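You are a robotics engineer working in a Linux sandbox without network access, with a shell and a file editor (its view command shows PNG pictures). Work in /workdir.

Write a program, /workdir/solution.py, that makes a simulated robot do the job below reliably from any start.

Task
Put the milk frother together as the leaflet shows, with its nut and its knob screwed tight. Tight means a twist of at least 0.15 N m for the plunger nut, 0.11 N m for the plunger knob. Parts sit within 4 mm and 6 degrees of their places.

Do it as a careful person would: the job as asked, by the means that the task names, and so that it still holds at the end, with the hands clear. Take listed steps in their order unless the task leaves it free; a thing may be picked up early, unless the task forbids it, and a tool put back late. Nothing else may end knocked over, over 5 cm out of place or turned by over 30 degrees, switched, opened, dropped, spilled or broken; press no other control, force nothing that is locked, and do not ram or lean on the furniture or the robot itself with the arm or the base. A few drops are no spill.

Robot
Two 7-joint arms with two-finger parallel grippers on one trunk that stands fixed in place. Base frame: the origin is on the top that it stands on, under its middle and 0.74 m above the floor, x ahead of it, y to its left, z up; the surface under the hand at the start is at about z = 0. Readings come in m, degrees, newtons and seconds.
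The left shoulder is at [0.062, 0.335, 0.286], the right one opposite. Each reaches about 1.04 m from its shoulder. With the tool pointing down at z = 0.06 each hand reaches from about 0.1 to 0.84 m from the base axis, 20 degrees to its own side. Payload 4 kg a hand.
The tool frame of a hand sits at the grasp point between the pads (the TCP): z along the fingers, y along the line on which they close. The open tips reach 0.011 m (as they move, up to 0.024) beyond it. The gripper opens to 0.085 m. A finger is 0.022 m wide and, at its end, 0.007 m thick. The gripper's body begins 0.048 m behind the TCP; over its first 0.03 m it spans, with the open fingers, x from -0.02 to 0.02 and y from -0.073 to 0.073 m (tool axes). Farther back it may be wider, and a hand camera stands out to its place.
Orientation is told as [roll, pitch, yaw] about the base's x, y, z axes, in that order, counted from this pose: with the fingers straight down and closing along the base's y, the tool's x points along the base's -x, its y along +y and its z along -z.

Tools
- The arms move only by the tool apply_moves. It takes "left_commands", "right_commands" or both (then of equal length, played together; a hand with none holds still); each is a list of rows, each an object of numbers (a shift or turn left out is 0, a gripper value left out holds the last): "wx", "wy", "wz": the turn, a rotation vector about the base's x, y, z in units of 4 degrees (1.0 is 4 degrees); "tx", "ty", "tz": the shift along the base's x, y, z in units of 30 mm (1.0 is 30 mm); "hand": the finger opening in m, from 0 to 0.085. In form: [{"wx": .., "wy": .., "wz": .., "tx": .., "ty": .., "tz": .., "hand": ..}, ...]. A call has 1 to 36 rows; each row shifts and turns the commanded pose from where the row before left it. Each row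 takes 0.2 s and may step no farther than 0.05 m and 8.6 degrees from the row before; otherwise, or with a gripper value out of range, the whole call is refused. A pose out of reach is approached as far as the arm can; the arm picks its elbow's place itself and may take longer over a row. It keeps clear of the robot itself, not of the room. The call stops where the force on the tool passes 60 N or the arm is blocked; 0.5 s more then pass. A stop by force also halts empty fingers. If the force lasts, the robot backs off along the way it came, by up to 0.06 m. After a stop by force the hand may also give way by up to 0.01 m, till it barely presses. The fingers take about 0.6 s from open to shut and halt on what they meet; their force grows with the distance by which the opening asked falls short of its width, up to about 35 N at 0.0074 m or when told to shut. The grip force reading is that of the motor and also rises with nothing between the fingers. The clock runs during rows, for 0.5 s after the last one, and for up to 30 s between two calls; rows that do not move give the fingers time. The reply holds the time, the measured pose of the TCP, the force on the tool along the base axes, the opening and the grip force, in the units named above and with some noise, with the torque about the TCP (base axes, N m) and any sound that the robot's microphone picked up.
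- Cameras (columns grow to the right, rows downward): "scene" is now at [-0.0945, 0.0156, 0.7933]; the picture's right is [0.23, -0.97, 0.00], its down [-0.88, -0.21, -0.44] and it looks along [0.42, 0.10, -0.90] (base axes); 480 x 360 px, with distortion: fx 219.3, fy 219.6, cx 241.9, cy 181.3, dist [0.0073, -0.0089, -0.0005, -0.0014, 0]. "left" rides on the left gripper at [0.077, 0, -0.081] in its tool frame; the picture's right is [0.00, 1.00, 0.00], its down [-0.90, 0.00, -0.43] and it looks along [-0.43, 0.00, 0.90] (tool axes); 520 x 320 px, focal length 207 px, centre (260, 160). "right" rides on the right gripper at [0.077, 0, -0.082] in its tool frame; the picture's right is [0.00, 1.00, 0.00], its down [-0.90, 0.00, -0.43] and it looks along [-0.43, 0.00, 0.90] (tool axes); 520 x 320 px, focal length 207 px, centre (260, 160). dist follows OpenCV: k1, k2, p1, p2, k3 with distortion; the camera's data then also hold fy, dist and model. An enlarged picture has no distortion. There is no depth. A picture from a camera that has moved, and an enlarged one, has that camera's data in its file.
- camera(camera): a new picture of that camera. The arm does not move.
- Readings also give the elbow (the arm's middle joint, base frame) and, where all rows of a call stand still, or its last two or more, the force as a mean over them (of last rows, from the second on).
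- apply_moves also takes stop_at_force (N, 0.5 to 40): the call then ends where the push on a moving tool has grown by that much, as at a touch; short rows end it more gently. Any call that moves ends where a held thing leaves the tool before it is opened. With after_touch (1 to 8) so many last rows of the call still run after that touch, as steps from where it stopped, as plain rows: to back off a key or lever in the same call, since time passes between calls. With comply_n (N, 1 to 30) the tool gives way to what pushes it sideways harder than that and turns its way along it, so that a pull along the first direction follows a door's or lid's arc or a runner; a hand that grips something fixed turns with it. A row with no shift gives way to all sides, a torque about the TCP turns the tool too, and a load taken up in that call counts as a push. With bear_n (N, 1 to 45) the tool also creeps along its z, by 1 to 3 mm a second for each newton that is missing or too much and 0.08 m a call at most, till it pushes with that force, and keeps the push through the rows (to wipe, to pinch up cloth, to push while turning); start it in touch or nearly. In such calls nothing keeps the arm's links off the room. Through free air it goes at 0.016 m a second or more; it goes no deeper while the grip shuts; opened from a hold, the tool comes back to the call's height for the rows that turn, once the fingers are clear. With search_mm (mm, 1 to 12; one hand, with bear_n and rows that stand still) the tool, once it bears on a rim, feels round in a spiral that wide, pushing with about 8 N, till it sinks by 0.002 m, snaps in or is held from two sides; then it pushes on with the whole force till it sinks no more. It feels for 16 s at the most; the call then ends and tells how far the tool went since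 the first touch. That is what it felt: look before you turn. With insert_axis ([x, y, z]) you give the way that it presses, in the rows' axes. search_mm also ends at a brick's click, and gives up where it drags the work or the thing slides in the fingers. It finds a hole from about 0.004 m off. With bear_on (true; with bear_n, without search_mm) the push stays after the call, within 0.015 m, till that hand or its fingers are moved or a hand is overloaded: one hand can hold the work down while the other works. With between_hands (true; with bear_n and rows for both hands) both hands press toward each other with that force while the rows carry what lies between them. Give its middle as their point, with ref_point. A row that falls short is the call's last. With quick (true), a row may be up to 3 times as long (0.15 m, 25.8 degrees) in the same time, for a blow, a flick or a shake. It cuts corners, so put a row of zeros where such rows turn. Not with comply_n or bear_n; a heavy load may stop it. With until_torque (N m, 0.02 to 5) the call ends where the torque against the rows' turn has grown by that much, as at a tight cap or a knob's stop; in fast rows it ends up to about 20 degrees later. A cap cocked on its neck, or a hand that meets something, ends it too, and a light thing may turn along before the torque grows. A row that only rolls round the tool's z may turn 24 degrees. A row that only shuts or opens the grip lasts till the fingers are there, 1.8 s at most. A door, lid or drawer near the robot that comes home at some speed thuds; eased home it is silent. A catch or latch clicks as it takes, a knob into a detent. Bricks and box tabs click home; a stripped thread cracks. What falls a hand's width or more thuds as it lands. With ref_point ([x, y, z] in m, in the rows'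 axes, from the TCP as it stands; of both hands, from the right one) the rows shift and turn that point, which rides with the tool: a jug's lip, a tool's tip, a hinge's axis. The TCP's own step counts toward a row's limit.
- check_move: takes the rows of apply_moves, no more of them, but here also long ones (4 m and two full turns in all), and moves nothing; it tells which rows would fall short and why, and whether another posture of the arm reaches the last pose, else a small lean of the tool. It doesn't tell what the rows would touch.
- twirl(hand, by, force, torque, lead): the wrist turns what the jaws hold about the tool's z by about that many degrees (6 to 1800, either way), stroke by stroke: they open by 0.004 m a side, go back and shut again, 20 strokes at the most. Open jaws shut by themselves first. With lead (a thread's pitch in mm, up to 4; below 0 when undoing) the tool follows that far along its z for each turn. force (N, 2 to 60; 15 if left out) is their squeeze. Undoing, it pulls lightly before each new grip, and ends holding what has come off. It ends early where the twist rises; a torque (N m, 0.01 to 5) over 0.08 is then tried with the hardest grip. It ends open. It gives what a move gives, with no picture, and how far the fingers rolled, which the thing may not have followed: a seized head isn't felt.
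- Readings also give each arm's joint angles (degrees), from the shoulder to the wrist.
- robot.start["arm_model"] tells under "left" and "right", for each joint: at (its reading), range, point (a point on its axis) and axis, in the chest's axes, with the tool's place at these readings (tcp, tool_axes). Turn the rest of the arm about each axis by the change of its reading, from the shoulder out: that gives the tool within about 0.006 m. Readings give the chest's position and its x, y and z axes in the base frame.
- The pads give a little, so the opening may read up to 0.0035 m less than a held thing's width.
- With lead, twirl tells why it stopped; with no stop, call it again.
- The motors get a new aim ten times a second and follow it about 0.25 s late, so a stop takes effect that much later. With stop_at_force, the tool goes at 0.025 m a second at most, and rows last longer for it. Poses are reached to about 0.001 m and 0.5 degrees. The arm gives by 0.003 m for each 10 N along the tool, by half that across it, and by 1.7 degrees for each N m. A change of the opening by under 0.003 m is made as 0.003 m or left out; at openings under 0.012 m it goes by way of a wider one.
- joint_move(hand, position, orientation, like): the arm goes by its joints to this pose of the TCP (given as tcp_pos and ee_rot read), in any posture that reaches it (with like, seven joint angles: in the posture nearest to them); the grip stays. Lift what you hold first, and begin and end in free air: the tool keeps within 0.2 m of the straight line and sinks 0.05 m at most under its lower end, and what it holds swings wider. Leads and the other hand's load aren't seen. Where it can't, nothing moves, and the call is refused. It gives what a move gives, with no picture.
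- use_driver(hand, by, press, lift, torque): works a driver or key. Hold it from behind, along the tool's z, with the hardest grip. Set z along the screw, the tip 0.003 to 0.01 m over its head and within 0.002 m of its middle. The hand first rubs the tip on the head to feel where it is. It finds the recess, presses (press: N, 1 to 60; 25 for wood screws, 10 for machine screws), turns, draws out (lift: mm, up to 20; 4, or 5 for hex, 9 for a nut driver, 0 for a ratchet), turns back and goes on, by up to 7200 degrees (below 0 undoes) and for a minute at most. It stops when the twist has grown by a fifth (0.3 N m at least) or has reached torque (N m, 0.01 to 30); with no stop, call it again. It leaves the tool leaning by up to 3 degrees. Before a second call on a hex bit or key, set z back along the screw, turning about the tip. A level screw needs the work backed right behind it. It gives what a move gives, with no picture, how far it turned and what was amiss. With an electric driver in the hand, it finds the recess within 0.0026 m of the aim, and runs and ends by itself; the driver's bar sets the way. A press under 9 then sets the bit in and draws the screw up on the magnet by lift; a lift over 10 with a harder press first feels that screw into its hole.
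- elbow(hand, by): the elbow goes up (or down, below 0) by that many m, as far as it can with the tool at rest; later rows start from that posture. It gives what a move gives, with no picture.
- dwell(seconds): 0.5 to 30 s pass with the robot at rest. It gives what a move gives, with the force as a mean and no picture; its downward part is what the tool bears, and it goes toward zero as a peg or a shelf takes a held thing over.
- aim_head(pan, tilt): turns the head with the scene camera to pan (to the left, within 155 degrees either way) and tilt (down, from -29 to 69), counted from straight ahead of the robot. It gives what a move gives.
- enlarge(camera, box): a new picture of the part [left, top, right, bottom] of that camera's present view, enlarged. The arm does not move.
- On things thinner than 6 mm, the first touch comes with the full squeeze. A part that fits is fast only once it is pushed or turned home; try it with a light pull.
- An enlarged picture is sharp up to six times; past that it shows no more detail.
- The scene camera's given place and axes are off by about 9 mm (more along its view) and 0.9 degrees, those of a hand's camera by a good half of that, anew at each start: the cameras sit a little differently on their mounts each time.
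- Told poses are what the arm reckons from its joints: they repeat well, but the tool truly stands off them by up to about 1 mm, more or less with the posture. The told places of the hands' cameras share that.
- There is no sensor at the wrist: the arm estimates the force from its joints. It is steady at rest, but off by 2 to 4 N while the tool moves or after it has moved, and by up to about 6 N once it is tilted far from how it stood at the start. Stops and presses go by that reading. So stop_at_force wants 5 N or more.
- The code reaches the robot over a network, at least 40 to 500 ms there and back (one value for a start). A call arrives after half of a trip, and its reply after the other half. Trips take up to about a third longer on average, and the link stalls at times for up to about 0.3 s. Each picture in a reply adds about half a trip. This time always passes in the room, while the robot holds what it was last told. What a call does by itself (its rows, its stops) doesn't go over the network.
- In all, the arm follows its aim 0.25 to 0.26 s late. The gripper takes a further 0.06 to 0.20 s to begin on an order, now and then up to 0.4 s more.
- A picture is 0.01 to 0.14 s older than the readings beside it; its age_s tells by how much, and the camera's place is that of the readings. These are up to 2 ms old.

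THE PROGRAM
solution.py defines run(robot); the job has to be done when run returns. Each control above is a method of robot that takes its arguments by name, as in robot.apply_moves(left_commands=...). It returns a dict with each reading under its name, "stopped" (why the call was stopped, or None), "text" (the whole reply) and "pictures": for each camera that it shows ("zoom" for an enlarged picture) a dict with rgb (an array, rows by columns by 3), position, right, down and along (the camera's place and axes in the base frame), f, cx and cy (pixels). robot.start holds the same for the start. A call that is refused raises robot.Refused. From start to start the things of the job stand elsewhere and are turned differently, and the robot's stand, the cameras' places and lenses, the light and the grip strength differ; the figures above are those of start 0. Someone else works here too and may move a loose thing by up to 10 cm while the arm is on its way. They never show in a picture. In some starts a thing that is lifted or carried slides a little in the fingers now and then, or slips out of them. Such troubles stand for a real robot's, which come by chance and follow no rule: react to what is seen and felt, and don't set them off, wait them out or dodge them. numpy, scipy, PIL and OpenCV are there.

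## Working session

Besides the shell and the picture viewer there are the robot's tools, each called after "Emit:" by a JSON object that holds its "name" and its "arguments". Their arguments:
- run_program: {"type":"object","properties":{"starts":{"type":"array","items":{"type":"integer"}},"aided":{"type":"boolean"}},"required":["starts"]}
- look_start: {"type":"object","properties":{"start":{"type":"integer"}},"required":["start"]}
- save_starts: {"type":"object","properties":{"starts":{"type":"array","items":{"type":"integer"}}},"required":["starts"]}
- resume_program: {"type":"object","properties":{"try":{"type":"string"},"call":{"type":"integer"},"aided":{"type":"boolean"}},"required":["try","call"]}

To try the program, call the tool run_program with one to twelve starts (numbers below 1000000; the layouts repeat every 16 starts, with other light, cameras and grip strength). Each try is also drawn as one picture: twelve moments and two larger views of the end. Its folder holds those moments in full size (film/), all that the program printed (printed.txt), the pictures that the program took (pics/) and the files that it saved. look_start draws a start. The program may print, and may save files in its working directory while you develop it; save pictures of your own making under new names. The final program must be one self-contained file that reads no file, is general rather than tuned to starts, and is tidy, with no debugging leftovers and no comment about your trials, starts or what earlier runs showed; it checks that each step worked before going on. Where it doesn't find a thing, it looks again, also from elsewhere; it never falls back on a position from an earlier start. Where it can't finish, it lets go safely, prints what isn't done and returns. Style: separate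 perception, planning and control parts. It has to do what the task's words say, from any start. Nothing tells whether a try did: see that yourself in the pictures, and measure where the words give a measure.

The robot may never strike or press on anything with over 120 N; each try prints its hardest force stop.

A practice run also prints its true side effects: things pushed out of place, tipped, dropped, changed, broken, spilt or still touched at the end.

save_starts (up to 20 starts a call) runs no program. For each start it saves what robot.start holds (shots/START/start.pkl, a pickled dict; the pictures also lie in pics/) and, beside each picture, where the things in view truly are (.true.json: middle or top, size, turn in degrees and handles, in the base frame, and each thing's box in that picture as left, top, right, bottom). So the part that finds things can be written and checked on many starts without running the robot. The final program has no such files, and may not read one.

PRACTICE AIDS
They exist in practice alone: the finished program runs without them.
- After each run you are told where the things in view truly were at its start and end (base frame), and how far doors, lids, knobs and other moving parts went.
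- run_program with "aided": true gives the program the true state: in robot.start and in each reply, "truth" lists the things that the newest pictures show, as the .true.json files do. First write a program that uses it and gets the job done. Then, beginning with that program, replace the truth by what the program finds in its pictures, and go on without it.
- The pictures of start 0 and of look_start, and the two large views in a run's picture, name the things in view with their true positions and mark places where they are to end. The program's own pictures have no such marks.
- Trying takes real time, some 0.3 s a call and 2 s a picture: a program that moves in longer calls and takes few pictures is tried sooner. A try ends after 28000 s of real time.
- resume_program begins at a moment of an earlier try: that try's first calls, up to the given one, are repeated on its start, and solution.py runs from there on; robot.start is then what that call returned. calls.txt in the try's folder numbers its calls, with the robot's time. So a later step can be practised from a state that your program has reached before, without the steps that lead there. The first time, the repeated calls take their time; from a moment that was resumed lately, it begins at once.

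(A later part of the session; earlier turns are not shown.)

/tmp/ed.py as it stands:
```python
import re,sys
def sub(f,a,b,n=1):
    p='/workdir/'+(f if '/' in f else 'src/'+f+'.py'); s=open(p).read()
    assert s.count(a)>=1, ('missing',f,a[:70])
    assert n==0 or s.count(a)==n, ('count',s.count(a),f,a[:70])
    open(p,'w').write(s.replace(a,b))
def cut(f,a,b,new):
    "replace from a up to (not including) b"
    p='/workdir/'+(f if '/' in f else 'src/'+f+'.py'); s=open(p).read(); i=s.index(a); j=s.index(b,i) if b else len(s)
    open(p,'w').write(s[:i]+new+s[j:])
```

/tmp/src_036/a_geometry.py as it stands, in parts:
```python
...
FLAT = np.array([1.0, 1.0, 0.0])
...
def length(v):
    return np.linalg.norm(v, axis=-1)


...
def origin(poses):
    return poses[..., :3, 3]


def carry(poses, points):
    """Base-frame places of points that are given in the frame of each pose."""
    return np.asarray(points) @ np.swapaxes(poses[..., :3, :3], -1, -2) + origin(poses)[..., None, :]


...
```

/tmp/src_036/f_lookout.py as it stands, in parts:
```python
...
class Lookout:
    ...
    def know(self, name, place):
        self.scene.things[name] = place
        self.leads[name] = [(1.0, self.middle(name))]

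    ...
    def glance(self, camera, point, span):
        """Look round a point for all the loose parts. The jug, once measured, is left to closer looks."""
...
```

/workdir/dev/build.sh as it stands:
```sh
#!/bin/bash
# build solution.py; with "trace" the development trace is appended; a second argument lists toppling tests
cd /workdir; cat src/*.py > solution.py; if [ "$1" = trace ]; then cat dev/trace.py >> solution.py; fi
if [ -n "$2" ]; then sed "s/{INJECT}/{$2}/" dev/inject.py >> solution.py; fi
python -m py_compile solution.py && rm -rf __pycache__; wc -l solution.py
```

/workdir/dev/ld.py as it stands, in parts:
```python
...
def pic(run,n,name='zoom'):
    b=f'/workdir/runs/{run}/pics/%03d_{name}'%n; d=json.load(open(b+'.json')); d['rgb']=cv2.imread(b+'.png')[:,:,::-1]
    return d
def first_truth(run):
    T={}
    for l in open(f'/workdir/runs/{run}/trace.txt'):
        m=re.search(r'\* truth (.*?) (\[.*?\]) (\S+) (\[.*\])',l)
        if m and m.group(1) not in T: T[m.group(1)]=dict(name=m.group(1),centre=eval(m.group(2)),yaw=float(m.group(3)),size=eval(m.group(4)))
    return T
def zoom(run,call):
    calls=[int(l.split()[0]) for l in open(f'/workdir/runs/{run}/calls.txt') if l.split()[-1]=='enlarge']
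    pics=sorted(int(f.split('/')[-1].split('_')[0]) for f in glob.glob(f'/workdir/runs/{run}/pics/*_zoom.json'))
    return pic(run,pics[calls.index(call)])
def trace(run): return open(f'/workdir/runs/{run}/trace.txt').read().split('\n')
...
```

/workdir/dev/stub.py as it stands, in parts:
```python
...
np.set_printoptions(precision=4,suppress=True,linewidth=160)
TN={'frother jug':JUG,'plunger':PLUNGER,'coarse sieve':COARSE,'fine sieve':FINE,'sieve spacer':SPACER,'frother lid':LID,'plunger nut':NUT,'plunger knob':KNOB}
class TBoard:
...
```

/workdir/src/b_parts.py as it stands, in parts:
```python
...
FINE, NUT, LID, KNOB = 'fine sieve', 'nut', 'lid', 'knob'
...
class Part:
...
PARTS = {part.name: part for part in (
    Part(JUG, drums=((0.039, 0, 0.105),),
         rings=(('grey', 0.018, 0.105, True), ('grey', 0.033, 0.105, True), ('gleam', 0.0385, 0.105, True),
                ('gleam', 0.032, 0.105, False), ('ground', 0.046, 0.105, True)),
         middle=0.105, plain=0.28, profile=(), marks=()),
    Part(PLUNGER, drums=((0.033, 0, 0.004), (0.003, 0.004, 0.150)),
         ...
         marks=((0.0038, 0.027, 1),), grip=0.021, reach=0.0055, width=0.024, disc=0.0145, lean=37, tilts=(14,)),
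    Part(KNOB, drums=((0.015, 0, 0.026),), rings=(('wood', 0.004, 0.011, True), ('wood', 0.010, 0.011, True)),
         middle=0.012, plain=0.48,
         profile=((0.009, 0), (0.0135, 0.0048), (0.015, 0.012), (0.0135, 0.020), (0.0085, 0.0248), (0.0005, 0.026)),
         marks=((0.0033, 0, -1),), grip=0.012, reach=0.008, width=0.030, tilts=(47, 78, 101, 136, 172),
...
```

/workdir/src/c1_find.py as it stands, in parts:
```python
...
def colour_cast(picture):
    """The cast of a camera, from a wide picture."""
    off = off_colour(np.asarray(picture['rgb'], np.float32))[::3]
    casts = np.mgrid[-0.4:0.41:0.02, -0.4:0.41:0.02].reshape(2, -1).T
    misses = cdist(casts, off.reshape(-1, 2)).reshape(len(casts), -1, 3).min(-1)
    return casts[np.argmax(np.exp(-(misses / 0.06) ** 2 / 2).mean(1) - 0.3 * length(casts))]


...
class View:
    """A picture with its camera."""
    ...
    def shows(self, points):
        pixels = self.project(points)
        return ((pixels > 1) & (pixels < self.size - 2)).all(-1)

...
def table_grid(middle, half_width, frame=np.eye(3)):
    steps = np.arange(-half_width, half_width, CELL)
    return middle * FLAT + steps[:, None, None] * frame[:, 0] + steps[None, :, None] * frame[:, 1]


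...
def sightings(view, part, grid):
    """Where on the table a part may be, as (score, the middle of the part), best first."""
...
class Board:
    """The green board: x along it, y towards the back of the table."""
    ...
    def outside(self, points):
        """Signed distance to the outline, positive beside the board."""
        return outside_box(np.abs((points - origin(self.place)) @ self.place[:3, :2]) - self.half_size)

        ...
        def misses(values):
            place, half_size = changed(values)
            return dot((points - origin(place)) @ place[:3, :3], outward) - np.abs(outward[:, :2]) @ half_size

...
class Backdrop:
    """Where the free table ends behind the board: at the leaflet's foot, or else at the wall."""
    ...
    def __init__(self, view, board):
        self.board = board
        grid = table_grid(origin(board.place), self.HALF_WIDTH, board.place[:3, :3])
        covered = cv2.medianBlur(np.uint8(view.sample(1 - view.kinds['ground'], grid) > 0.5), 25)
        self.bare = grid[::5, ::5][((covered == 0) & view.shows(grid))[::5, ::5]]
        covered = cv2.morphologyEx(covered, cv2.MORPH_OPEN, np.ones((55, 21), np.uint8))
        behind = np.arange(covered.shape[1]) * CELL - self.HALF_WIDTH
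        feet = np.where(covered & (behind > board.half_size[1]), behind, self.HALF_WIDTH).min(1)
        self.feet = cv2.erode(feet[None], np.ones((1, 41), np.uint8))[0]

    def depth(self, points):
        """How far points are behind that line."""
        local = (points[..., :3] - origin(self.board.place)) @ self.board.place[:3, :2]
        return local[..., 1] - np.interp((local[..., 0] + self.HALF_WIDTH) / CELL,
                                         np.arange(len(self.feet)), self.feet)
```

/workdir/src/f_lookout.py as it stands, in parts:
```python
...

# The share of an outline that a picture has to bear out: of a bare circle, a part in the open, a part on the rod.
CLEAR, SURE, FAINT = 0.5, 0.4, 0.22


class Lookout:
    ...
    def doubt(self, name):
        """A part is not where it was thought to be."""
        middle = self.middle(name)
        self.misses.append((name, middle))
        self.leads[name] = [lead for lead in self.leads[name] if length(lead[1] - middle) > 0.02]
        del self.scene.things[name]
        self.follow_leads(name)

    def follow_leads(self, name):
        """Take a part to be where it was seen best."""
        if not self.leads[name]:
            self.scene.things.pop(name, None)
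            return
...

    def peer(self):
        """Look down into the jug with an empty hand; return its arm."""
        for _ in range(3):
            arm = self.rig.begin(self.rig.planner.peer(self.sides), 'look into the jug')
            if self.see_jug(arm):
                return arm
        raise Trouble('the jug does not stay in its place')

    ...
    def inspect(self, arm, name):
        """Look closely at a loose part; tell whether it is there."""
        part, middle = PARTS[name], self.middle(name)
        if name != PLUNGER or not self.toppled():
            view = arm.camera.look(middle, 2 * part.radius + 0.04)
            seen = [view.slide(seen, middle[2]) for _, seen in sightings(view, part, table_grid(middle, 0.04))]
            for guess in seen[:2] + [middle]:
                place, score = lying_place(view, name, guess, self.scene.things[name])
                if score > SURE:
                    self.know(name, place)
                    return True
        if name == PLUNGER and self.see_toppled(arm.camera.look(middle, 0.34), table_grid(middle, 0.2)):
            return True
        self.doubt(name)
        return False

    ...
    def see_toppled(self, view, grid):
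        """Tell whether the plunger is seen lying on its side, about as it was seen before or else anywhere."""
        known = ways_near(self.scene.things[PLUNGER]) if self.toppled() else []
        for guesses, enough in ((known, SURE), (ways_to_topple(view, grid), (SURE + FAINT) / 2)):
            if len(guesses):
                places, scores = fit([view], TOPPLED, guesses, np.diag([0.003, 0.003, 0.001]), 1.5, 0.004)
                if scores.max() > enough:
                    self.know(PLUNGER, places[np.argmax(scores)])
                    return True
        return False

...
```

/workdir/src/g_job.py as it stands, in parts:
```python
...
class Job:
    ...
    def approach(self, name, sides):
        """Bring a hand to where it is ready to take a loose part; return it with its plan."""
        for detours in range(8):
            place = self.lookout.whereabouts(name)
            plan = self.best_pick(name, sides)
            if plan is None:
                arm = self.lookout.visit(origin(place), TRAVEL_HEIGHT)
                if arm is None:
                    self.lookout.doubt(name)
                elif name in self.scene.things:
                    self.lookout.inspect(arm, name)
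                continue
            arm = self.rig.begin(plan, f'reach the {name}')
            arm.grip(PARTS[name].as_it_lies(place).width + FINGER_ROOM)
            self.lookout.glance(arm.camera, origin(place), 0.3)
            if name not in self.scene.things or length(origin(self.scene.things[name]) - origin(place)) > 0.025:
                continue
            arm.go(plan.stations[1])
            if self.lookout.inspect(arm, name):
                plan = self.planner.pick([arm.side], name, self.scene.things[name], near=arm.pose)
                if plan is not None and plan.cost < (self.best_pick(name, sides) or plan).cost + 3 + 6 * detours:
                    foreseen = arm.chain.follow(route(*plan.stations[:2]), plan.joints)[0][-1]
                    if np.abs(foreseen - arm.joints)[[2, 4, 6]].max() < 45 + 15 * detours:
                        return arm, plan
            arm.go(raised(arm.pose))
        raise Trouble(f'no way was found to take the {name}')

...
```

```bash
cd /workdir; cat > /tmp/e1.py <<'E'
exec(open('/tmp/ed.py').read())
sub('b_parts',"""    Part(KNOB, drums=((0.015, 0, 0.026),), rings=(('wood', 0.004, 0.011, True), ('wood', 0.010, 0.011, True)),
""","""    Part(KNOB, drums=((0.015, 0, 0.026),),
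         rings=(('wood', 0.004, 0.011, True), ('wood', 0.010, 0.011, True), ('black', 0.021, 0.011, False)),
""")
sub('c1_find',"""        self.bare = grid[::5, ::5][((covered == 0) & view.shows(grid))[::5, ::5]]
""","""        bare = cv2.morphologyEx(np.uint8((covered == 0) & view.shows(grid)), cv2.MORPH_OPEN, np.ones((25, 25), np.uint8))
        self.bare = grid[::5, ::5][bare[::5, ::5] > 0]
""")
sub('f_lookout',"""# The share of an outline that a picture has to bear out: of a bare circle, a part in the open, a part on the rod.
CLEAR, SURE, FAINT = 0.5, 0.4, 0.22
""","""# The share of an outline that a picture has to bear out: of a bare circle, of a part in the open,
# of one that is thin or has the colour of the table, and of one that is half hidden on the rod.
CLEAR, SURE, FAIR, FAINT = 0.5, 0.4, 0.31, 0.22
""")
sub('f_lookout',"(SURE + FAINT) / 2","FAIR")
sub('f_lookout',"""                if score > SURE:
                    self.know(name, place)
""","""                if score > (FAIR if name == KNOB else SURE):
                    self.know(name, place)
""")
sub('f_lookout',"""    def peer(self):
""","""    def confirm(self, arm, name):
        """Look round the place of a loose part; tell whether it still seems to lie there."""
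        middle = self.middle(name)
        self.glance(arm.camera, middle * FLAT, 0.3)
        if name in self.scene.things and length((self.middle(name) - middle) * FLAT) < 0.025:
            return True
        self.misses.append((name, middle))
        return False

    def peer(self):
""")
sub('g_job',"""            self.lookout.glance(arm.camera, origin(place), 0.3)
            if name not in self.scene.things or length(origin(self.scene.things[name]) - origin(place)) > 0.025:
                continue
""","""            if not self.lookout.confirm(arm, name):
                continue
""")
E
python3 /tmp/e1.py; grep -n "FAIR" src/*; awk 'length>120{print FILENAME": "FNR}' src/*; python3 /tmp/k3.py far; sed -n 260,491p src/d_planning.py
```

```text
[(14, 14, np.float64(0.53)), (46, 14, np.float64(0.52)), (70, 6, np.float64(0.53)), (78, 14, np.float64(0.52)), (142, 14, np.float64(0.52)), (206, 14, np.float64(0.52)), (211, 3, np.float64(0.47)), (214, 6, np.float64(0.56)), (217, 9, np.float64(0.47)), (302, 14, np.float64(0.51)), (317, 13, np.float64(0.59)), (318, 14, np.float64(0.52)), (321, 1, np.float64(0.59)), (1003, 11, np.float64(0.57)), (1006, 14, np.float64(0.53)), (1019, 11, np.float64(0.57))]
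    aside = np.clip(0.012 * slant + dodge, -0.006, 0.006)
    sag = PAD_HALF_WIDTH * np.abs(slant) - aside * slant + (part.width / 2 + 0.012) * np.abs(y @ normal)
    reach = np.minimum(np.maximum(part.reach, 0.0001 * lean), (depth - 0.001 - sag) / np.maximum(-z @ normal, 0.1))
    fingertip = np.interp(part.width, (0.05, 0.085), (FINGERTIP, OPEN_FINGERTIP))
    tools = pose(centre + aside[..., None] * x + (reach - fingertip)[..., None] * z, frames)
    costs = (lean / 3 + (15 if part is PARTS[part.name] else 150) * (lean > part.lean) + 600 * np.abs(dodge)
             + 1000 * np.maximum(part.reach - reach, 0) + IMPOSSIBLE * (reach <= -0.0006))
    usable = (angle(z, -UP) < 68) & (reach[0] > -0.0006) & ((lean > 15) | (lean % 10 == 0))
    if part.disc:
        usable &= lean <= 35
    return tools[:, usable], costs[:, usable]


@dataclass
class Plan:
    side: str
    stations: np.ndarray    # the poses that the tool goes through
    joints: np.ndarray      # the posture at the first of them
    via: np.ndarray         # a posture on the way there, or None
    swept: np.ndarray       # balls that cover the arm on its way there and along the route
    cost: float


class Planner:
    """Chooses where and how the arms go, from their present postures."""

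    def __init__(self, scene, arms):
        self.scene, self.arms = scene, arms
        self.failed_grasps = []

    def other(self, side):
        return self.arms['left' if side == 'right' else 'right']

    def transfers(self, side, ends, hand, ignore, past):
        """Ways by the joints to each of these postures: straight, with the elbow more bent, shoulder first and last.

        Returns, for each way, the posture halfway, the swept balls and the cost.
        """
        chain, joints, shoulder = self.arms[side].chain, self.arms[side].joints, np.arange(7) == 0
        halfway = [(joints + ends) / 2 + bend * (np.arange(7) == 3) for bend in (0, 15, 35)]
        vias = np.stack([*halfway, np.where(shoulder, ends, joints), np.where(shoulder, joints, ends)], 1)
        corners, share = vias[:, :, None], np.linspace(0.2, 1, 5)[:, None]
        legs = [joints + share * (corners - joints), corners + share * (ends[:, None, None] - corners)]
        swept = chain.balls(np.concatenate(legs, 2), hand)
        costs = (self.scene.risk(swept, ignore) + [0, 6, 9, 6, 6]
                 + shortfall(self.scene.room_to_things(swept).min(-1), 0.025, 0.005)
                 + shortfall(gap(swept, self.other(side).chain.column).min(-1), 0.07, 0.04))
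        return vias, swept, costs + (shortfall(gap(swept, self.other(side).balls()).min(-1), 0.05) if past else 0)

    def cheapest(self, sides, stations, costs, hand, ignore=(), swivels=(0,), extra=None, past=False):
        """The best of many routes, for one of these arms that goes by its joints to the route's start.

        `extra` adds costs by first postures and swept balls. With `past`, the other arm stays where it is.
        """
        stations = np.stack(np.broadcast_arrays(*stations)).reshape(len(stations), -1, 4, 4)
        if stations.shape[1] == 0:
            return None
        routes = route(*stations)
        balls = balls_at(routes, hand)
        costs = np.ravel(costs) + self.scene.risk(balls, ignore)
        plans = []
        for side in sides:
            chain, joints, column = self.arms[side].chain, self.arms[side].joints, self.other(side).chain.column
            rough = (costs + shortfall(gap(balls, chain.column).min(-1), 0.06, 0.025)
                     + shortfall(gap(balls, column).min(-1), 0.09, 0.04))
            short = np.argsort(rough)[:min(150, np.sum(rough < IMPOSSIBLE))]
            starts, index = chain.postures(routes[short, 0], swivels, joints) if len(short) else ([], [])
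            if not len(index):
                continue
            index = short[index]
            paths, through = chain.follow(routes[index], starts)
            swept = chain.balls(paths, hand)
            totals = (rough[index] + self.scene.risk(swept, ignore) + IMPOSSIBLE * ~through
                      + shortfall(gap(swept, column).min(-1), 0.07, 0.04)
                      + shortfall(chain.slack(paths).min(-1), 14, 2)
                      + np.abs(starts - joints).max(-1) / JOINT_SPEED + np.abs(starts[:, 2]) / 30
                      + 15 * (starts[:, 5] < 0) + (0 if extra is None else extra(starts, swept)))
            few = np.argsort(totals)[:24]
            vias, swings, tolls = self.transfers(side, starts[few], hand, ignore, past)
            rank, way = np.unravel_index(np.argmin(totals[few, None] + tolls), tolls.shape)
            best = few[rank]
            plans.append(Plan(side, stations[:, index[best]], starts[best], vias[rank, way] if way else None,
                              np.r_[swings[rank, way], swept[best]].reshape(-1, 4), totals[best] + tolls[rank, way]))
        return min((plan for plan in plans if plan.cost < IMPOSSIBLE), key=lambda plan: plan.cost, default=None)

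    def rest(self, side, avoid):
        """A place, high up and near the arm's own foot, where it waits clear of the given balls."""
        foot, hand = self.arms[side].chain.foot, hand_balls(self.arms[side].opening)
        places = np.array([foot + reach * heading(np.sign(foot[1]) * bearing) + height * UP
                           for bearing in (-50, -30, -10, 15, 35) for reach in (0.27, 0.36) for height in (0.3, 0.36)])
        return self.cheapest([side], [spun_round(pose(places, TOOL_DOWN), places, 60)], 0, hand, past=True,
                             extra=lambda _, swept: shortfall(gap(swept[:, -1], avoid), 0.13, 0.01))

    def look(self, sides, point, height):
        """A pose at that height from which the hand's camera looks down on a point."""
        tools = np.stack([aimed(pose(point, TOOL_DOWN), point, (ahead, 0, height - point[2]))
                          for ahead in (0.05, -0.02, -0.1)])
        return self.cheapest(sides, [spun_round(tools, point, 30)], np.tile([0, 1, 5], 12), hand_balls(0.085))

    def peer(self, sides):
        """A pose from which an empty hand looks down into the jug."""
        tip = origin(self.scene.things[JUG]) + (JUG_FLOOR + ROD_LENGTH) * UP
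        return self.cheapest(sides, [spun_round(aimed(pose(tip, TOOL_DOWN), tip, ROD_IN_VIEW), tip, 30)], 0,
                             hand_balls(0.085))

    def calibration(self, side):
        """Poses from which the hand's camera sees the jug's rim: from opposite sides, near and far, and abreast."""
        rim = origin(self.scene.things[JUG]) + RIM_HEIGHT * UP
        stations = [spun_round(aimed(pose(rim, rotation(yaw * UP) @ TOOL_DOWN), rim, spot), rim)
                    for yaw, *spot in ((0, 0.05, 0, 0.19), (0, 0.045, 0, 0.08), (90, 0.045, 0.05, 0.1),
                                       (90, 0.045, -0.05, 0.1), (180, 0.045, 0, 0.08), (180, 0.05, 0, 0.19))]
        return self.cheapest([side], stations, 0, hand_balls(0.085))

    def pick(self, sides, name, place, near=None):
        """Stations: above the part, ready to take it, at it. With `near`, the hand is about ready at that pose."""
        part = PARTS[name].as_it_lies(place)
        on_table = origin(place)[2] + lowest(part, place[:3, 2]) < BOARD_TOP / 2
        tools, costs = grasps(part, place, 0 if on_table else BOARD_TOP)
        hand, ignore = hand_balls(part.width + FINGER_ROOM), (name, PLUNGER) if name == LOADED else (name,)
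        tips, ends = balls_at(tools, hand[:4]), carry(tools, finger_ends(part.width + FINGER_ROOM))
        to_board = np.where(ends[..., 2] < BOARD_TOP + 0.001, self.scene.board.outside(ends), 1).min(-1)
        costs += 60 * on_table * np.clip(1 - to_board / 0.007, 0, 2) ** 2
        for failed in self.failed_grasps:
            costs += 15 * (length(tips[..., None, :3] - carry(failed, hand[:4, :3])).min(-1).max(-1) < 0.005)
        best = np.argmin(costs + shortfall(self.scene.room_to_things(tips, ignore), 0.008, -0.002), 0)
        tools, costs = tools[best, range(len(best))], costs[best, range(len(best))]
        ready = backed(tools, READY)
        if near is not None:
            costs += IMPOSSIBLE * ((length(turn_between(near, ready)) > 32)
                                   | (length(origin(near) - origin(ready)) > 0.05))
        return self.cheapest(sides, [raised(ready, name), ready, tools], costs, hand, ignore)

    def free_spots(self, reach):
        """Level places up to so far along the board that have room for a part, the roomiest first."""
        spots = carry(self.scene.board.place, [(along, across, 0) for along in np.arange(-reach, reach + 0.01, 0.03)
                                               for across in (-0.06, 0, 0.06)])
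        spots = spots[np.abs(self.scene.board.outside(spots) - 0.01) > 0.048]
        spots[:, 2] = self.scene.ground(spots)
        room = self.scene.room_to_things(np.c_[spots + 0.005 * UP, np.zeros(len(spots))][:, None], (LOADED,))
        return spots[np.argsort(-room)[:np.sum(room > 0.05)]]

    def set_down(self, side, part, grasp, spots):
        """Stations: above a spot, the held part on it as upright as the hand allows, the hand drawn back."""
        tool = np.linalg.inv(grasp)
        lean = angle(tool[:3, 2], -UP)
        tilts = np.array([tilt for tilt in part.drops if lean - part.slant < tilt <= lean or tilt > 100])
        frames = rotation(tilts[:, None] * unit(np.cross(UP, tool[:3, 2]) + 1e-6 * FLAT))
        places = pose(spots[:, None] - lowest(part, frames[..., 2])[:, None] * UP, frames)
        tools = spun_round(places @ tool, origin(places), 20)
        stations = [raised(tools, part.name), tools, raised(backed(tools, READY), part.name)]
        costs = np.broadcast_to(tilts * (1 + (tilts > 25)), tools.shape[:-2])
        return self.cheapest([side], stations, costs, held_balls(part, grasp), (part.name,))

    def fitting(self, side, part, grasp):
        """Stations: where the camera sees past the held part to the jug, the part over its place, the part in it."""
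        jug = origin(self.scene.things[JUG])
        if part.name in (PLUNGER, LOADED):
            mouth, spot, depth = jug + RIM_HEIGHT * UP, (0.05, 0.08, 0.2), RIM_HEIGHT - JUG_FLOOR
        else:
            mouth, spot, depth = jug + (JUG_FLOOR + ROD_LENGTH) * UP, ROD_IN_VIEW, 0.005 if part.name == KNOB else 0.06
        tools = spun_round(upright(mouth) @ np.linalg.inv(grasp), mouth)
        hand = held_balls(part, grasp)
        stations = [aimed(tools, mouth, spot), shifted(tools, 0.02 * UP), shifted(tools, -depth * UP)]
        if part.name == KNOB:
            return self.cheapest_for_strokes(side, stations, hand, PARTS)
        return self.cheapest([side], stations, 0, hand, PARTS)

    def fitters(self, part):
        """The arms that get at the jug well with a part that they hold straight."""
        plans = list(filter(None, (self.fitting(side, part, straight_grasp(part)) for side in self.arms)))
        return [plan.side for plan in plans if plan.cost < min(plan.cost for plan in plans) + 20]

    def cheapest_for_strokes(self, side, stations, hand, ignore, past=False):
        """The best route for an arm whose wrist then goes to and fro, which also swings the elbow."""
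        plan = self.cheapest([side], stations, 0, rolling(hand), ignore, past=past,
                             extra=lambda starts, _: np.abs(starts[:, 6]) / 8)
        if plan is None:
            return None
        chain = self.arms[side].chain
        swept = chain.balls(chain.strokes(plan.stations[-1], plan.joints), hand)
        cost = plan.cost + self.scene.risk(swept, ignore)
        return replace(plan, swept=np.r_[plan.swept, swept.reshape(-1, 4)], cost=cost) if cost < IMPOSSIBLE else None

    def twirl(self, side, foot, past=False):
        """Stations for a hand that turns the rod from above: over it, at it."""
        tools = spun_round(pose(foot + (ROD_LENGTH - 0.004) * UP, TOOL_DOWN), foot, 60)
        return self.cheapest_for_strokes(side, [shifted(tools, 0.11 * UP), tools], hand_balls(0.02), (LOADED,), past)

    def wrench(self, top, foot):
        """Stations for the other hand, which comes from the side to the nut, turns it and leaves."""
        chain, hand = self.arms[top.side].chain, rolling(hand_balls(0.02))
        waiting, working = (chain.balls(chain.inverse(tool, top.joints, 10)[0], hand) for tool in top.stations)
        elbows = chain.balls(chain.strokes(top.stations[-1], top.joints)[4::5], hand[:0])
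        working = np.r_[working, elbows.reshape(-1, 4)]

        def crowding(_, swept):
            low = swept[..., 0, 2] < 0.1
            return shortfall(np.where(low, gap(swept, working), gap(swept, waiting)).min(-1), 0.04, 0.015)

        nut = foot + (SEATS[NUT] + NUT_THREAD + PARTS[NUT].grip + 0.002) * UP
        level = axes(heading(0.0) * np.cos(np.radians(WRENCH_SLOPE)) - UP * np.sin(np.radians(WRENCH_SLOPE)), -UP)
        tools = spun_round(backed(pose(nut, level), FINGERTIP - 0.007), nut, 5)
        ready, ends = backed(tools, 0.06), turned(tools, -WRENCH_TURN * UP, nut)
        stations = [raised(backed(tools, 0.13)), ready, tools, between(tools, ends, 2)[:, 0], ends, tools, ready]
        return self.cheapest([self.other(top.side).side], stations, 0, hand_balls(PARTS[NUT].width + FINGER_ROOM),
                             (LOADED,), (-50, -25, 0, 25, 50), crowding)

    def two_hands(self, foot):
        """Plans for a hand on the rod and a hand on the nut, with the plunger standing there."""
        tops = [self.twirl(side, foot) for side in self.arms]
        pairs = [(top, self.wrench(top, foot)) for top in tops if top is not None]
        return min((pair for pair in pairs if pair[1] is not None), key=total_cost, default=None)

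    def workplace(self, place):
        """An arm to carry the plunger from that place, and a spot where both hands get at it well."""
        picks = list(filter(None, (self.pick([side], LOADED, place) for side in self.arms)))
        best, least = None, np.inf
        for spot in sorted(self.free_spots(0.3), key=lambda spot: -spot[2]):
            pair = self.two_hands(spot)
            work = np.inf if pair is None else total_cost(pair) + 10 * (spot[2] < BOARD_TOP)
            for pick in picks if work < least else ():
                tools = spun_round(shifted(pick.stations[-1], spot - origin(place)), spot, 20)
                put = self.cheapest([pick.side], [raised(tools, LOADED), tools], 0, hand_balls(0.02), (LOADED,))
                if put is not None and work + pick.cost + put.cost < least:
                    best, least = (pick.side, spot), work + pick.cost + put.cost
            if least < 25:
                break
        if best is None:
            raise Trouble('there is no room to screw the nut down')
        return best

  File "/tmp/e1.py", line 23
    ""","""    def confirm(self, arm, name):
        ^^^^^^^^^^^^^^^^^^^^^^^^^^^^^^^^^^^^
SyntaxError: invalid syntax. Perhaps you forgot a comma?
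```

```bash
cd /workdir; cat > /tmp/e1.py <<'E'
exec(open('/tmp/ed.py').read())
sub('b_parts',"""    Part(KNOB, drums=((0.015, 0, 0.026),), rings=(('wood', 0.004, 0.011, True), ('wood', 0.010, 0.011, True)),
""","""    Part(KNOB, drums=((0.015, 0, 0.026),),
         rings=(('wood', 0.004, 0.011, True), ('wood', 0.010, 0.011, True), ('black', 0.021, 0.011, False)),
""")
sub('c1_find',"""        self.bare = grid[::5, ::5][((covered == 0) & view.shows(grid))[::5, ::5]]
""","""        bare = cv2.morphologyEx((1 - covered) * view.shows(grid), cv2.MORPH_OPEN, np.ones((25, 25), np.uint8))
        self.bare = grid[::5, ::5][bare[::5, ::5] > 0]
""")
sub('f_lookout',"""# The share of an outline that a picture has to bear out: of a bare circle, a part in the open, a part on the rod.
CLEAR, SURE, FAINT = 0.5, 0.4, 0.22
""","""# The share of an outline that a picture has to bear out: of a bare circle, of a part in the open,
# of one that is thin or has the colour of the table, and of one that is half hidden on the rod.
CLEAR, SURE, FAIR, FAINT = 0.5, 0.4, 0.31, 0.22
""")
sub('f_lookout',"(SURE + FAINT) / 2","FAIR")
sub('f_lookout',"""                if score > SURE:
                    self.know(name, place)
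""","""                if score > (FAIR if name == KNOB else SURE):
                    self.know(name, place)
""")
sub('f_lookout',"""    def peer(self):
""",'''    def confirm(self, arm, name):
        """Look round the place of a loose part; tell whether it still seems to lie there."""
        middle = self.middle(name)
        self.glance(arm.camera, middle * FLAT, 0.3)
        if name in self.scene.things and length((self.middle(name) - middle) * FLAT) < 0.025:
            return True
        self.misses.append((name, middle))
        return False

    def peer(self):
''')
sub('g_job',"""            self.lookout.glance(arm.camera, origin(place), 0.3)
            if name not in self.scene.things or length(origin(self.scene.things[name]) - origin(place)) > 0.025:
                continue
""","""            if not self.lookout.confirm(arm, name):
                continue
""")
E
python3 /tmp/e1.py; grep -n "FAIR" src/*; awk 'length>120{print FILENAME": "FNR}' src/*; python3 /tmp/k3.py far; cat dev/plan_test.py
```

```text
src/f_lookout.py:7:CLEAR, SURE, FAIR, FAINT = 0.5, 0.4, 0.31, 0.22
src/f_lookout.py:169:                if score > (FAIR if name == KNOB else SURE):
src/f_lookout.py:183:        for guesses, enough in ((known, SURE), (ways_to_topple(view, grid), FAIR)):
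[(14, 14, np.float64(0.52)), (46, 14, np.float64(0.51)), (78, 14, np.float64(0.52)), (142, 14, np.float64(0.52)), (206, 14, np.float64(0.51)), (211, 3, np.float64(0.47)), (302, 14, np.float64(0.51)), (318, 14, np.float64(0.52)), (1006, 14, np.float64(0.52))]
exec(open('/workdir/dev/ld.py').read())
sys.path.insert(0,'/workdir/dev'); import fake
HEAD={int(n.split('start')[1])%16:[r for r in rec if r['cam']=='scene'][0]['picture'] for n,rec in recs()}
for k in sys.argv[1:]:
    F=fake.Fake(k); rig=Rig(F); sc=rig.scene; P=rig.planner; use_truth(sc,F.start['truth']); t=time.time(); out=[]
    try:
        for a in rig.arms.values(): a.go(shifted(a.pose,(.36-origin(a.pose)[2])*UP))
        v=View(HEAD.get(int(k),F.start['pictures']['scene'])); b=Board(v); tb=sc.board.place; sc.lay_out(b,Backdrop(v,b),np.r_[[(*a.chain.foot,.13) for a in rig.arms.values()],rig.balls()])
        sc.board.place=sc.backdrop.place=shifted(b.place,origin(tb)-origin(b.place))
        for s in rig.arms:
            p=P.calibration(s); a=rig.begin(p,'cal'); a.go(*p.stations); out.append('cal %.0f'%p.cost)
        for n in (PLUNGER,COARSE,SPACER,FINE,NUT,LOADED,LID,KNOB):
            if n==LOADED:
                t0=time.time(); sd,spot=P.workplace(sc.things[PLUNGER]); p=P.pick([sd],LOADED,sc.things[PLUNGER]); a=rig.begin(p,'out'); g=np.linalg.inv(p.stations[-1])@sc.things.pop(PLUNGER)
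                p2=P.set_down(a.side,PARTS[LOADED],g,spot[None]); rig.begin(p2,'down'); sc.things[LOADED]=upright(spot)
                top,w=P.two_hands(spot); S=rig.begin(w,'side'); T=rig.start(P.twirl(top.side,spot,True),'top'); S.go(*w.stations[1:]); S.go(w.stations[0])
                out.append('\n     nut: spot %s out %.0f down %.0f top %s %.0f side %.0f %s cpu %.0f\n    '%(((spot-origin(sc.board.place))[:2]@sc.board.place[:2,:2]).round(2),p.cost,p2.cost,top.side,top.cost,w.cost,w.joints.round(),time.time()-t0))
            if n not in sc.things: out.append(n+' unseen'); continue
            fs=P.fitters(PARTS[n]); p=P.pick(fs,n,sc.things[n]) or (out.append('OTHER') or P.pick(SIDES,n,sc.things[n])); a=rig.begin(p,n); g=np.linalg.inv(p.stations[-1])@sc.things.pop(n)
            if n==KNOB:
                q=P.set_down(a.side,PARTS[n],g@pose(0*UP,rotation([0,70,0])),P.free_spots(.18)[:12:2]); out.append('(down %s)'%(q and '%.0f'%q.cost))
            q=P.fitting(a.side,PARTS[n],g); rig.begin(q,'fit '+n)
            out.append('%s %s %.0f/%.0f%s'%(n[:6],a.side[0],p.cost,q.cost,' lean %.0f'%angle(g[:3,2],-UP) if angle(g[:3,2],-UP)>1 else ''))
            if n in(PLUNGER,LOADED): sc.things[PLUNGER]=upright(origin(sc.things[JUG])+JUG_FLOOR*UP)
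    except Trouble as e: out.append('TROUBLE '+str(e))
    print(k,' | '.join(out),'cpu %.0f'%(time.time()-t),'t',round(F.t),'MB',__import__('resource').getrusage(0).ru_maxrss>>10,flush=True)
```

```bash
cd /workdir; dev/build.sh; (timeout 500 python3 dev/plan_test.py 0 1 2 3 4 5 6 7 > /tmp/p1.txt 2>&1 &) ; timeout 500 python3 dev/plan_test.py 8 9 10 11 12 13 14 15 > /tmp/p2.txt 2>&1; sleep 20; cat /tmp/p1.txt /tmp/p2.txt | cut -c1-220
```

```text
2197 solution.py
0 cal 10 | cal 13 | plunge l 5/5 | coarse l 2/2 | spacer l 4/2 | fine s l 3/3 | nut r 18/0 lean 10 | 
     nut: spot [-0.3  -0.06] out 2 down 2 top left 7 side 9 [ 37.  52. -50.  86. 117.  32.  88.] cpu 13
     | plunge l 1/2 | lid r 1/2 | (down 65) | knob r 6/8 cpu 27 t 153 MB 248
1 cal 4 | cal 9 | plunge r 2/2 | coarse r 2/2 | spacer l 9/1 | fine s l 17/3 lean 30 | nut l 3/1 | 
     nut: spot [-0.12  0.06] out 1 down 1 top right 9 side 7 [-31.  27.   0. 118. -36.  85. -24.] cpu 9
     | plunge r 0/2 | lid l 5/3 | (down 50) | knob l 25/10 lean 10 cpu 25 t 142 MB 265
2 cal 10 | cal 10 | plunge r 2/2 | coarse l 3/2 | spacer l 6/1 lean 10 | fine s l 2/2 | nut l 3/1 | 
     nut: spot [-0.12  0.06] out 1 down 1 top right 9 side 3 [-24.  46.   0.  78. -39. 101. -38.] cpu 6
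     | plunge l 3/1 | lid r 1/3 | (down 41) | knob r 2/4 cpu 21 t 130 MB 271
3 cal 9 | cal 10 | plunge r 2/2 | coarse l 5/5 | spacer l 6/1 | fine s r 3/1 | nut r 7/1 lean 10 | 
     nut: spot [-0.12  0.  ] out 3 down 2 top right 8 side 3 [-32.  42.   0.  85. -33. 102. -30.] cpu 7
     | plunge l 3/1 | lid l 2/1 | (down 57) | knob r 10/8 cpu 23 t 160 MB 277
4 cal 10 | cal 10 | plunge r 2/2 | coarse l 2/2 | spacer l 6/2 | fine s l 2/2 | nut l 2/2 | 
     nut: spot [-0.12  0.06] out 1 down 1 top right 8 side 3 [-21.  48.   0.  72. -37. 105. -38.] cpu 6
     | plunge l 2/1 | lid l 1/1 | (down 44) | knob l 2/7 cpu 22 t 133 MB 283
5 cal 6 | cal 9 | plunge r 2/2 | coarse r 6/2 lean 10 | spacer r 6/3 lean 10 | fine s l 5/7 | nut l 2/2 | 
     nut: spot [-0.12  0.06] out 1 down 1 top right 6 side 3 [-24.  46.   0.  78. -39. 101. -37.] cpu 7
     | plunge l 3/1 | lid l 2/1 | (down 55) | knob r 2/7 cpu 23 t 130 MB 289
6 cal 11 | cal 9 | plunge l 3/3 | coarse l 8/3 lean 10 | spacer unseen | fine s l 24/2 lean 30 | nut r 2/2 | 
     nut: spot [ 0.18 -0.06] out 1 down 2 top left 5 side 8 [ 15.  39.   0.  92. -37.  95. -32.] cpu 5
     | plunge l 0/3 | lid l 2/3 | (down 69) | knob l 2/3 cpu 19 t 137 MB 294
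7 cal 6 | cal 8 | plunge r 2/1 | coarse r 2/2 | spacer r 9/1 lean 10 | fine s l 21/2 lean 35 | nut l 5/1 lean 10 | 
     nut: spot [-0.12 -0.  ] out 0 down 3 top right 11 side 9 [-28.  26.   0. 119. -31.  87. -20.] cpu 7
     | plunge r 0/2 | lid l 6/2 | (down 82) | knob l 7/13 cpu 22 t 140 MB 300
8 cal 7 | cal 9 | plunge r 2/2 | coarse r 6/2 lean 10 | spacer r 2/2 | fine s l 5/7 | nut l 2/2 | 
     nut: spot [-0.12  0.06] out 1 down 1 top right 6 side 4 [-24.  46.   0.  78. -39. 101. -38.] cpu 8
     | plunge l 3/1 | lid r 1/2 | (down 29) | knob l 5/6 cpu 24 t 140 MB 246
9 cal 4 | cal 10 | plunge r 2/2 | coarse l 2/3 | spacer r 9/1 | fine s l 1/3 | nut l 5/2 | 
     nut: spot [-0.12  0.06] out 1 down 1 top right 6 side 4 [-24.  46.   0.  78. -39. 101. -38.] cpu 7
     | plunge l 3/1 | lid r 1/1 | (down 41) | knob r 7/6 cpu 22 t 142 MB 265
10 cal 10 | cal 10 | plunge l 3/2 | coarse l 3/2 | spacer l 3/2 | fine s l 2/2 | nut r 11/2 | 
     nut: spot [-0.03 -0.06] out 3 down 3 top right 8 side 8 [-45.  45. -25.  85. -13. 102. -33.] cpu 8
     | plunge r 4/1 lean 10 | lid r 2/3 | (down 61) | knob r 2/3 cpu 23 t 147 MB 271
11 cal 12 | cal 9 | plunge l 2/3 | coarse l 8/4 lean 10 | spacer l 9/7 | fine s r 21/2 lean 35 | nut r 5/2 | 
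     nut: spot [-0.03  0.06] out 4 down 1 top right 5 side 4 [-54.  29.   0. 114. -34.  88. -24.] cpu 7
     | plunge l 4/1 | lid r 1/2 | (down 31) | knob r 2/4 cpu 23 t 152 MB 271
12 cal 7 | cal 10 | plunge l 2/1 | coarse l 2/2 | spacer r 2/1 | fine s l 1/2 | nut r 5/2 | 
     nut: spot [-0.12  0.06] out 4 down 1 top right 6 side 3 [-24.  46.   0.  78. -39. 101. -38.] cpu 7
     | plunge l 3/1 | lid r 1/1 | (down 61) | knob l 6/3 cpu 24 t 160 MB 298
13 cal 11 | cal 9 | plunge l 3/2 | coarse l 8/3 lean 10 | spacer r 33/0 lean 10 | fine s r 9/1 lean 10 | nut r 3/2 | 
     nut: spot [ 0.18 -0.06] out 1 down 2 top left 7 side 3 [ 15.  39.   0.  92. -37.  95. -32.] cpu 7
     | plunge l 0/2 | lid l 2/2 | (down 30) | knob l 13/8 cpu 22 t 158 MB 298
14 cal 9 | cal 10 | plunge r 5/3 lean 10 | coarse l 6/6 | spacer l 3/3 | fine s l 7/1 lean 10 | nut l 3/2 | 
     nut: spot [-0.09 -0.06] out 1 down 3 top right 11 side 3 [-39.  36.   0. 100. -26.  98. -21.] cpu 8
     | plunge r 1/2 | lid r 3/2 | (down 74) | knob r 2/3 cpu 25 t 131 MB 298
15 cal 11 | cal 10 | plunge r 2/2 | coarse l 2/2 | spacer r 10/1 lean 10 | fine s l 2/2 | nut r 2/1 | 
     nut: spot [-0.12  0.06] out 3 down 1 top right 5 side 3 [-23.  46.   0.  79. -39. 101. -38.] cpu 8
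     | plunge l 3/1 | lid r 1/2 | (down 78) | knob l 4/2 cpu 24 t 155 MB 304
```

```bash
cd /workdir; cat > /tmp/k5.py <<'E'
exec(open('/workdir/dev/ld.py').read())
import os
old=replace(PARTS[KNOB],rings=PARTS[KNOB].rings[:2])
for f in sorted(glob.glob('/workdir/runs/036*/trace.txt')+glob.glob('/workdir/runs/040*/trace.txt')):
    run=f.split('/')[3]; T=first_truth(run)
    if 'plunger knob' not in T: continue
    t=np.array(T['plunger knob']['centre']); d=f'/workdir/runs/{run}/pics'
    z=sorted(glob.glob(d+'/*_zoom.json')); 
    def load(n):
        p=json.load(open(n)); p['rgb']=cv2.imread(n[:-4]+'png')[:,:,::-1]; return p
    cast=colour_cast(load(d+'/000_scene.json')); v=View(load(z[0]),cast=cast); b=Board(v); bd=Backdrop(v,b); out=[]
    for part in (old,PARTS[KNOB]):
        tr=fa=le=0
        for n,pt in zip(z[1:4],carry(b.place,[(a,0,0) for a in (0,-.27,.27)])):
            for s,m in sightings(View(load(n),cast=cast),part,table_grid(pt,.315)):
                if length((m-t)[:2])<.035: tr=max(tr,s)
                elif bd.depth(m)>0.02: le=max(le,s)
                elif b.outside(m)<.25: fa=max(fa,s)
        out.append('true %.2f false %.2f leaflet %.2f'%(tr,fa,le))
    print(run,' -> '.join(out))
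E
python3 /tmp/k5.py
```

```text
036_start121 true 0.70 false 0.27 leaflet 0.51 -> true 0.70 false 0.27 leaflet 0.44
036_start128 true 0.42 false 0.29 leaflet 0.47 -> true 0.42 false 0.29 leaflet 0.36
036_start130 true 0.69 false 0.30 leaflet 0.53 -> true 0.69 false 0.30 leaflet 0.46
036_start131 true 0.73 false 0.29 leaflet 0.43 -> true 0.72 false 0.29 leaflet 0.28
036_start134 true 0.47 false 0.33 leaflet 0.73 -> true 0.47 false 0.33 leaflet 0.30
036_start135 true 0.66 false 0.30 leaflet 0.65 -> true 0.66 false 0.29 leaflet 0.25
036_start137 true 0.66 false 0.28 leaflet 0.48 -> true 0.66 false 0.28 leaflet 0.44
036_start138 true 0.74 false 0.30 leaflet 0.55 -> true 0.74 false 0.29 leaflet 0.47
036_start139 true 0.67 false 0.29 leaflet 0.74 -> true 0.66 false 0.29 leaflet 0.25
036_start140 true 0.46 false 0.31 leaflet 0.43 -> true 0.46 false 0.31 leaflet 0.41
036_start141 true 0.56 false 0.31 leaflet 0.73 -> true 0.53 false 0.31 leaflet 0.23
036_start142 true 0.70 false 0.27 leaflet 0.43 -> true 0.70 false 0.26 leaflet 0.31
040_start308 true 0.41 false 0.30 leaflet 0.54 -> true 0.41 false 0.30 leaflet 0.47
040_start310 true 0.38 false 0.29 leaflet 0.73 -> true 0.38 false 0.29 leaflet 0.27
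040_start312 true 0.53 false 0.32 leaflet 0.52 -> true 0.53 false 0.32 leaflet 0.42
040_start313 true 0.74 false 0.29 leaflet 0.54 -> true 0.74 false 0.29 leaflet 0.40
040_start314 true 0.75 false 0.35 leaflet 0.45 -> true 0.75 false 0.35 leaflet 0.44
040_start315 true 0.67 false 0.29 leaflet 0.75 -> true 0.67 false 0.29 leaflet 0.27
040_start316 true 0.56 false 0.31 leaflet 0.45 -> true 0.56 false 0.31 leaflet 0.44
040_start317 true 0.51 false 0.33 leaflet 0.69 -> true 0.50 false 0.33 leaflet 0.26
040_start318 true 0.70 false 0.25 leaflet 0.46 -> true 0.70 false 0.24 leaflet 0.32
040_start319 true 0.67 false 0.28 leaflet 0.55 -> true 0.67 false 0.28 leaflet 0.44
040_start320 true 0.48 false 0.29 leaflet 0.45 -> true 0.48 false 0.29 leaflet 0.32
040_start321 true 0.41 false 0.38 leaflet 0.76 -> true 0.41 false 0.38 leaflet 0.00
```

```bash
cd /workdir; dev/build.sh; cp solution.py /tmp/solution_041.py; python3 -c "import ast;ast.parse(open('solution.py').read())"; grep -c "" solution.py; grep -n "trace\|_log" solution.py | head
```

```text
2197 solution.py
2197
```

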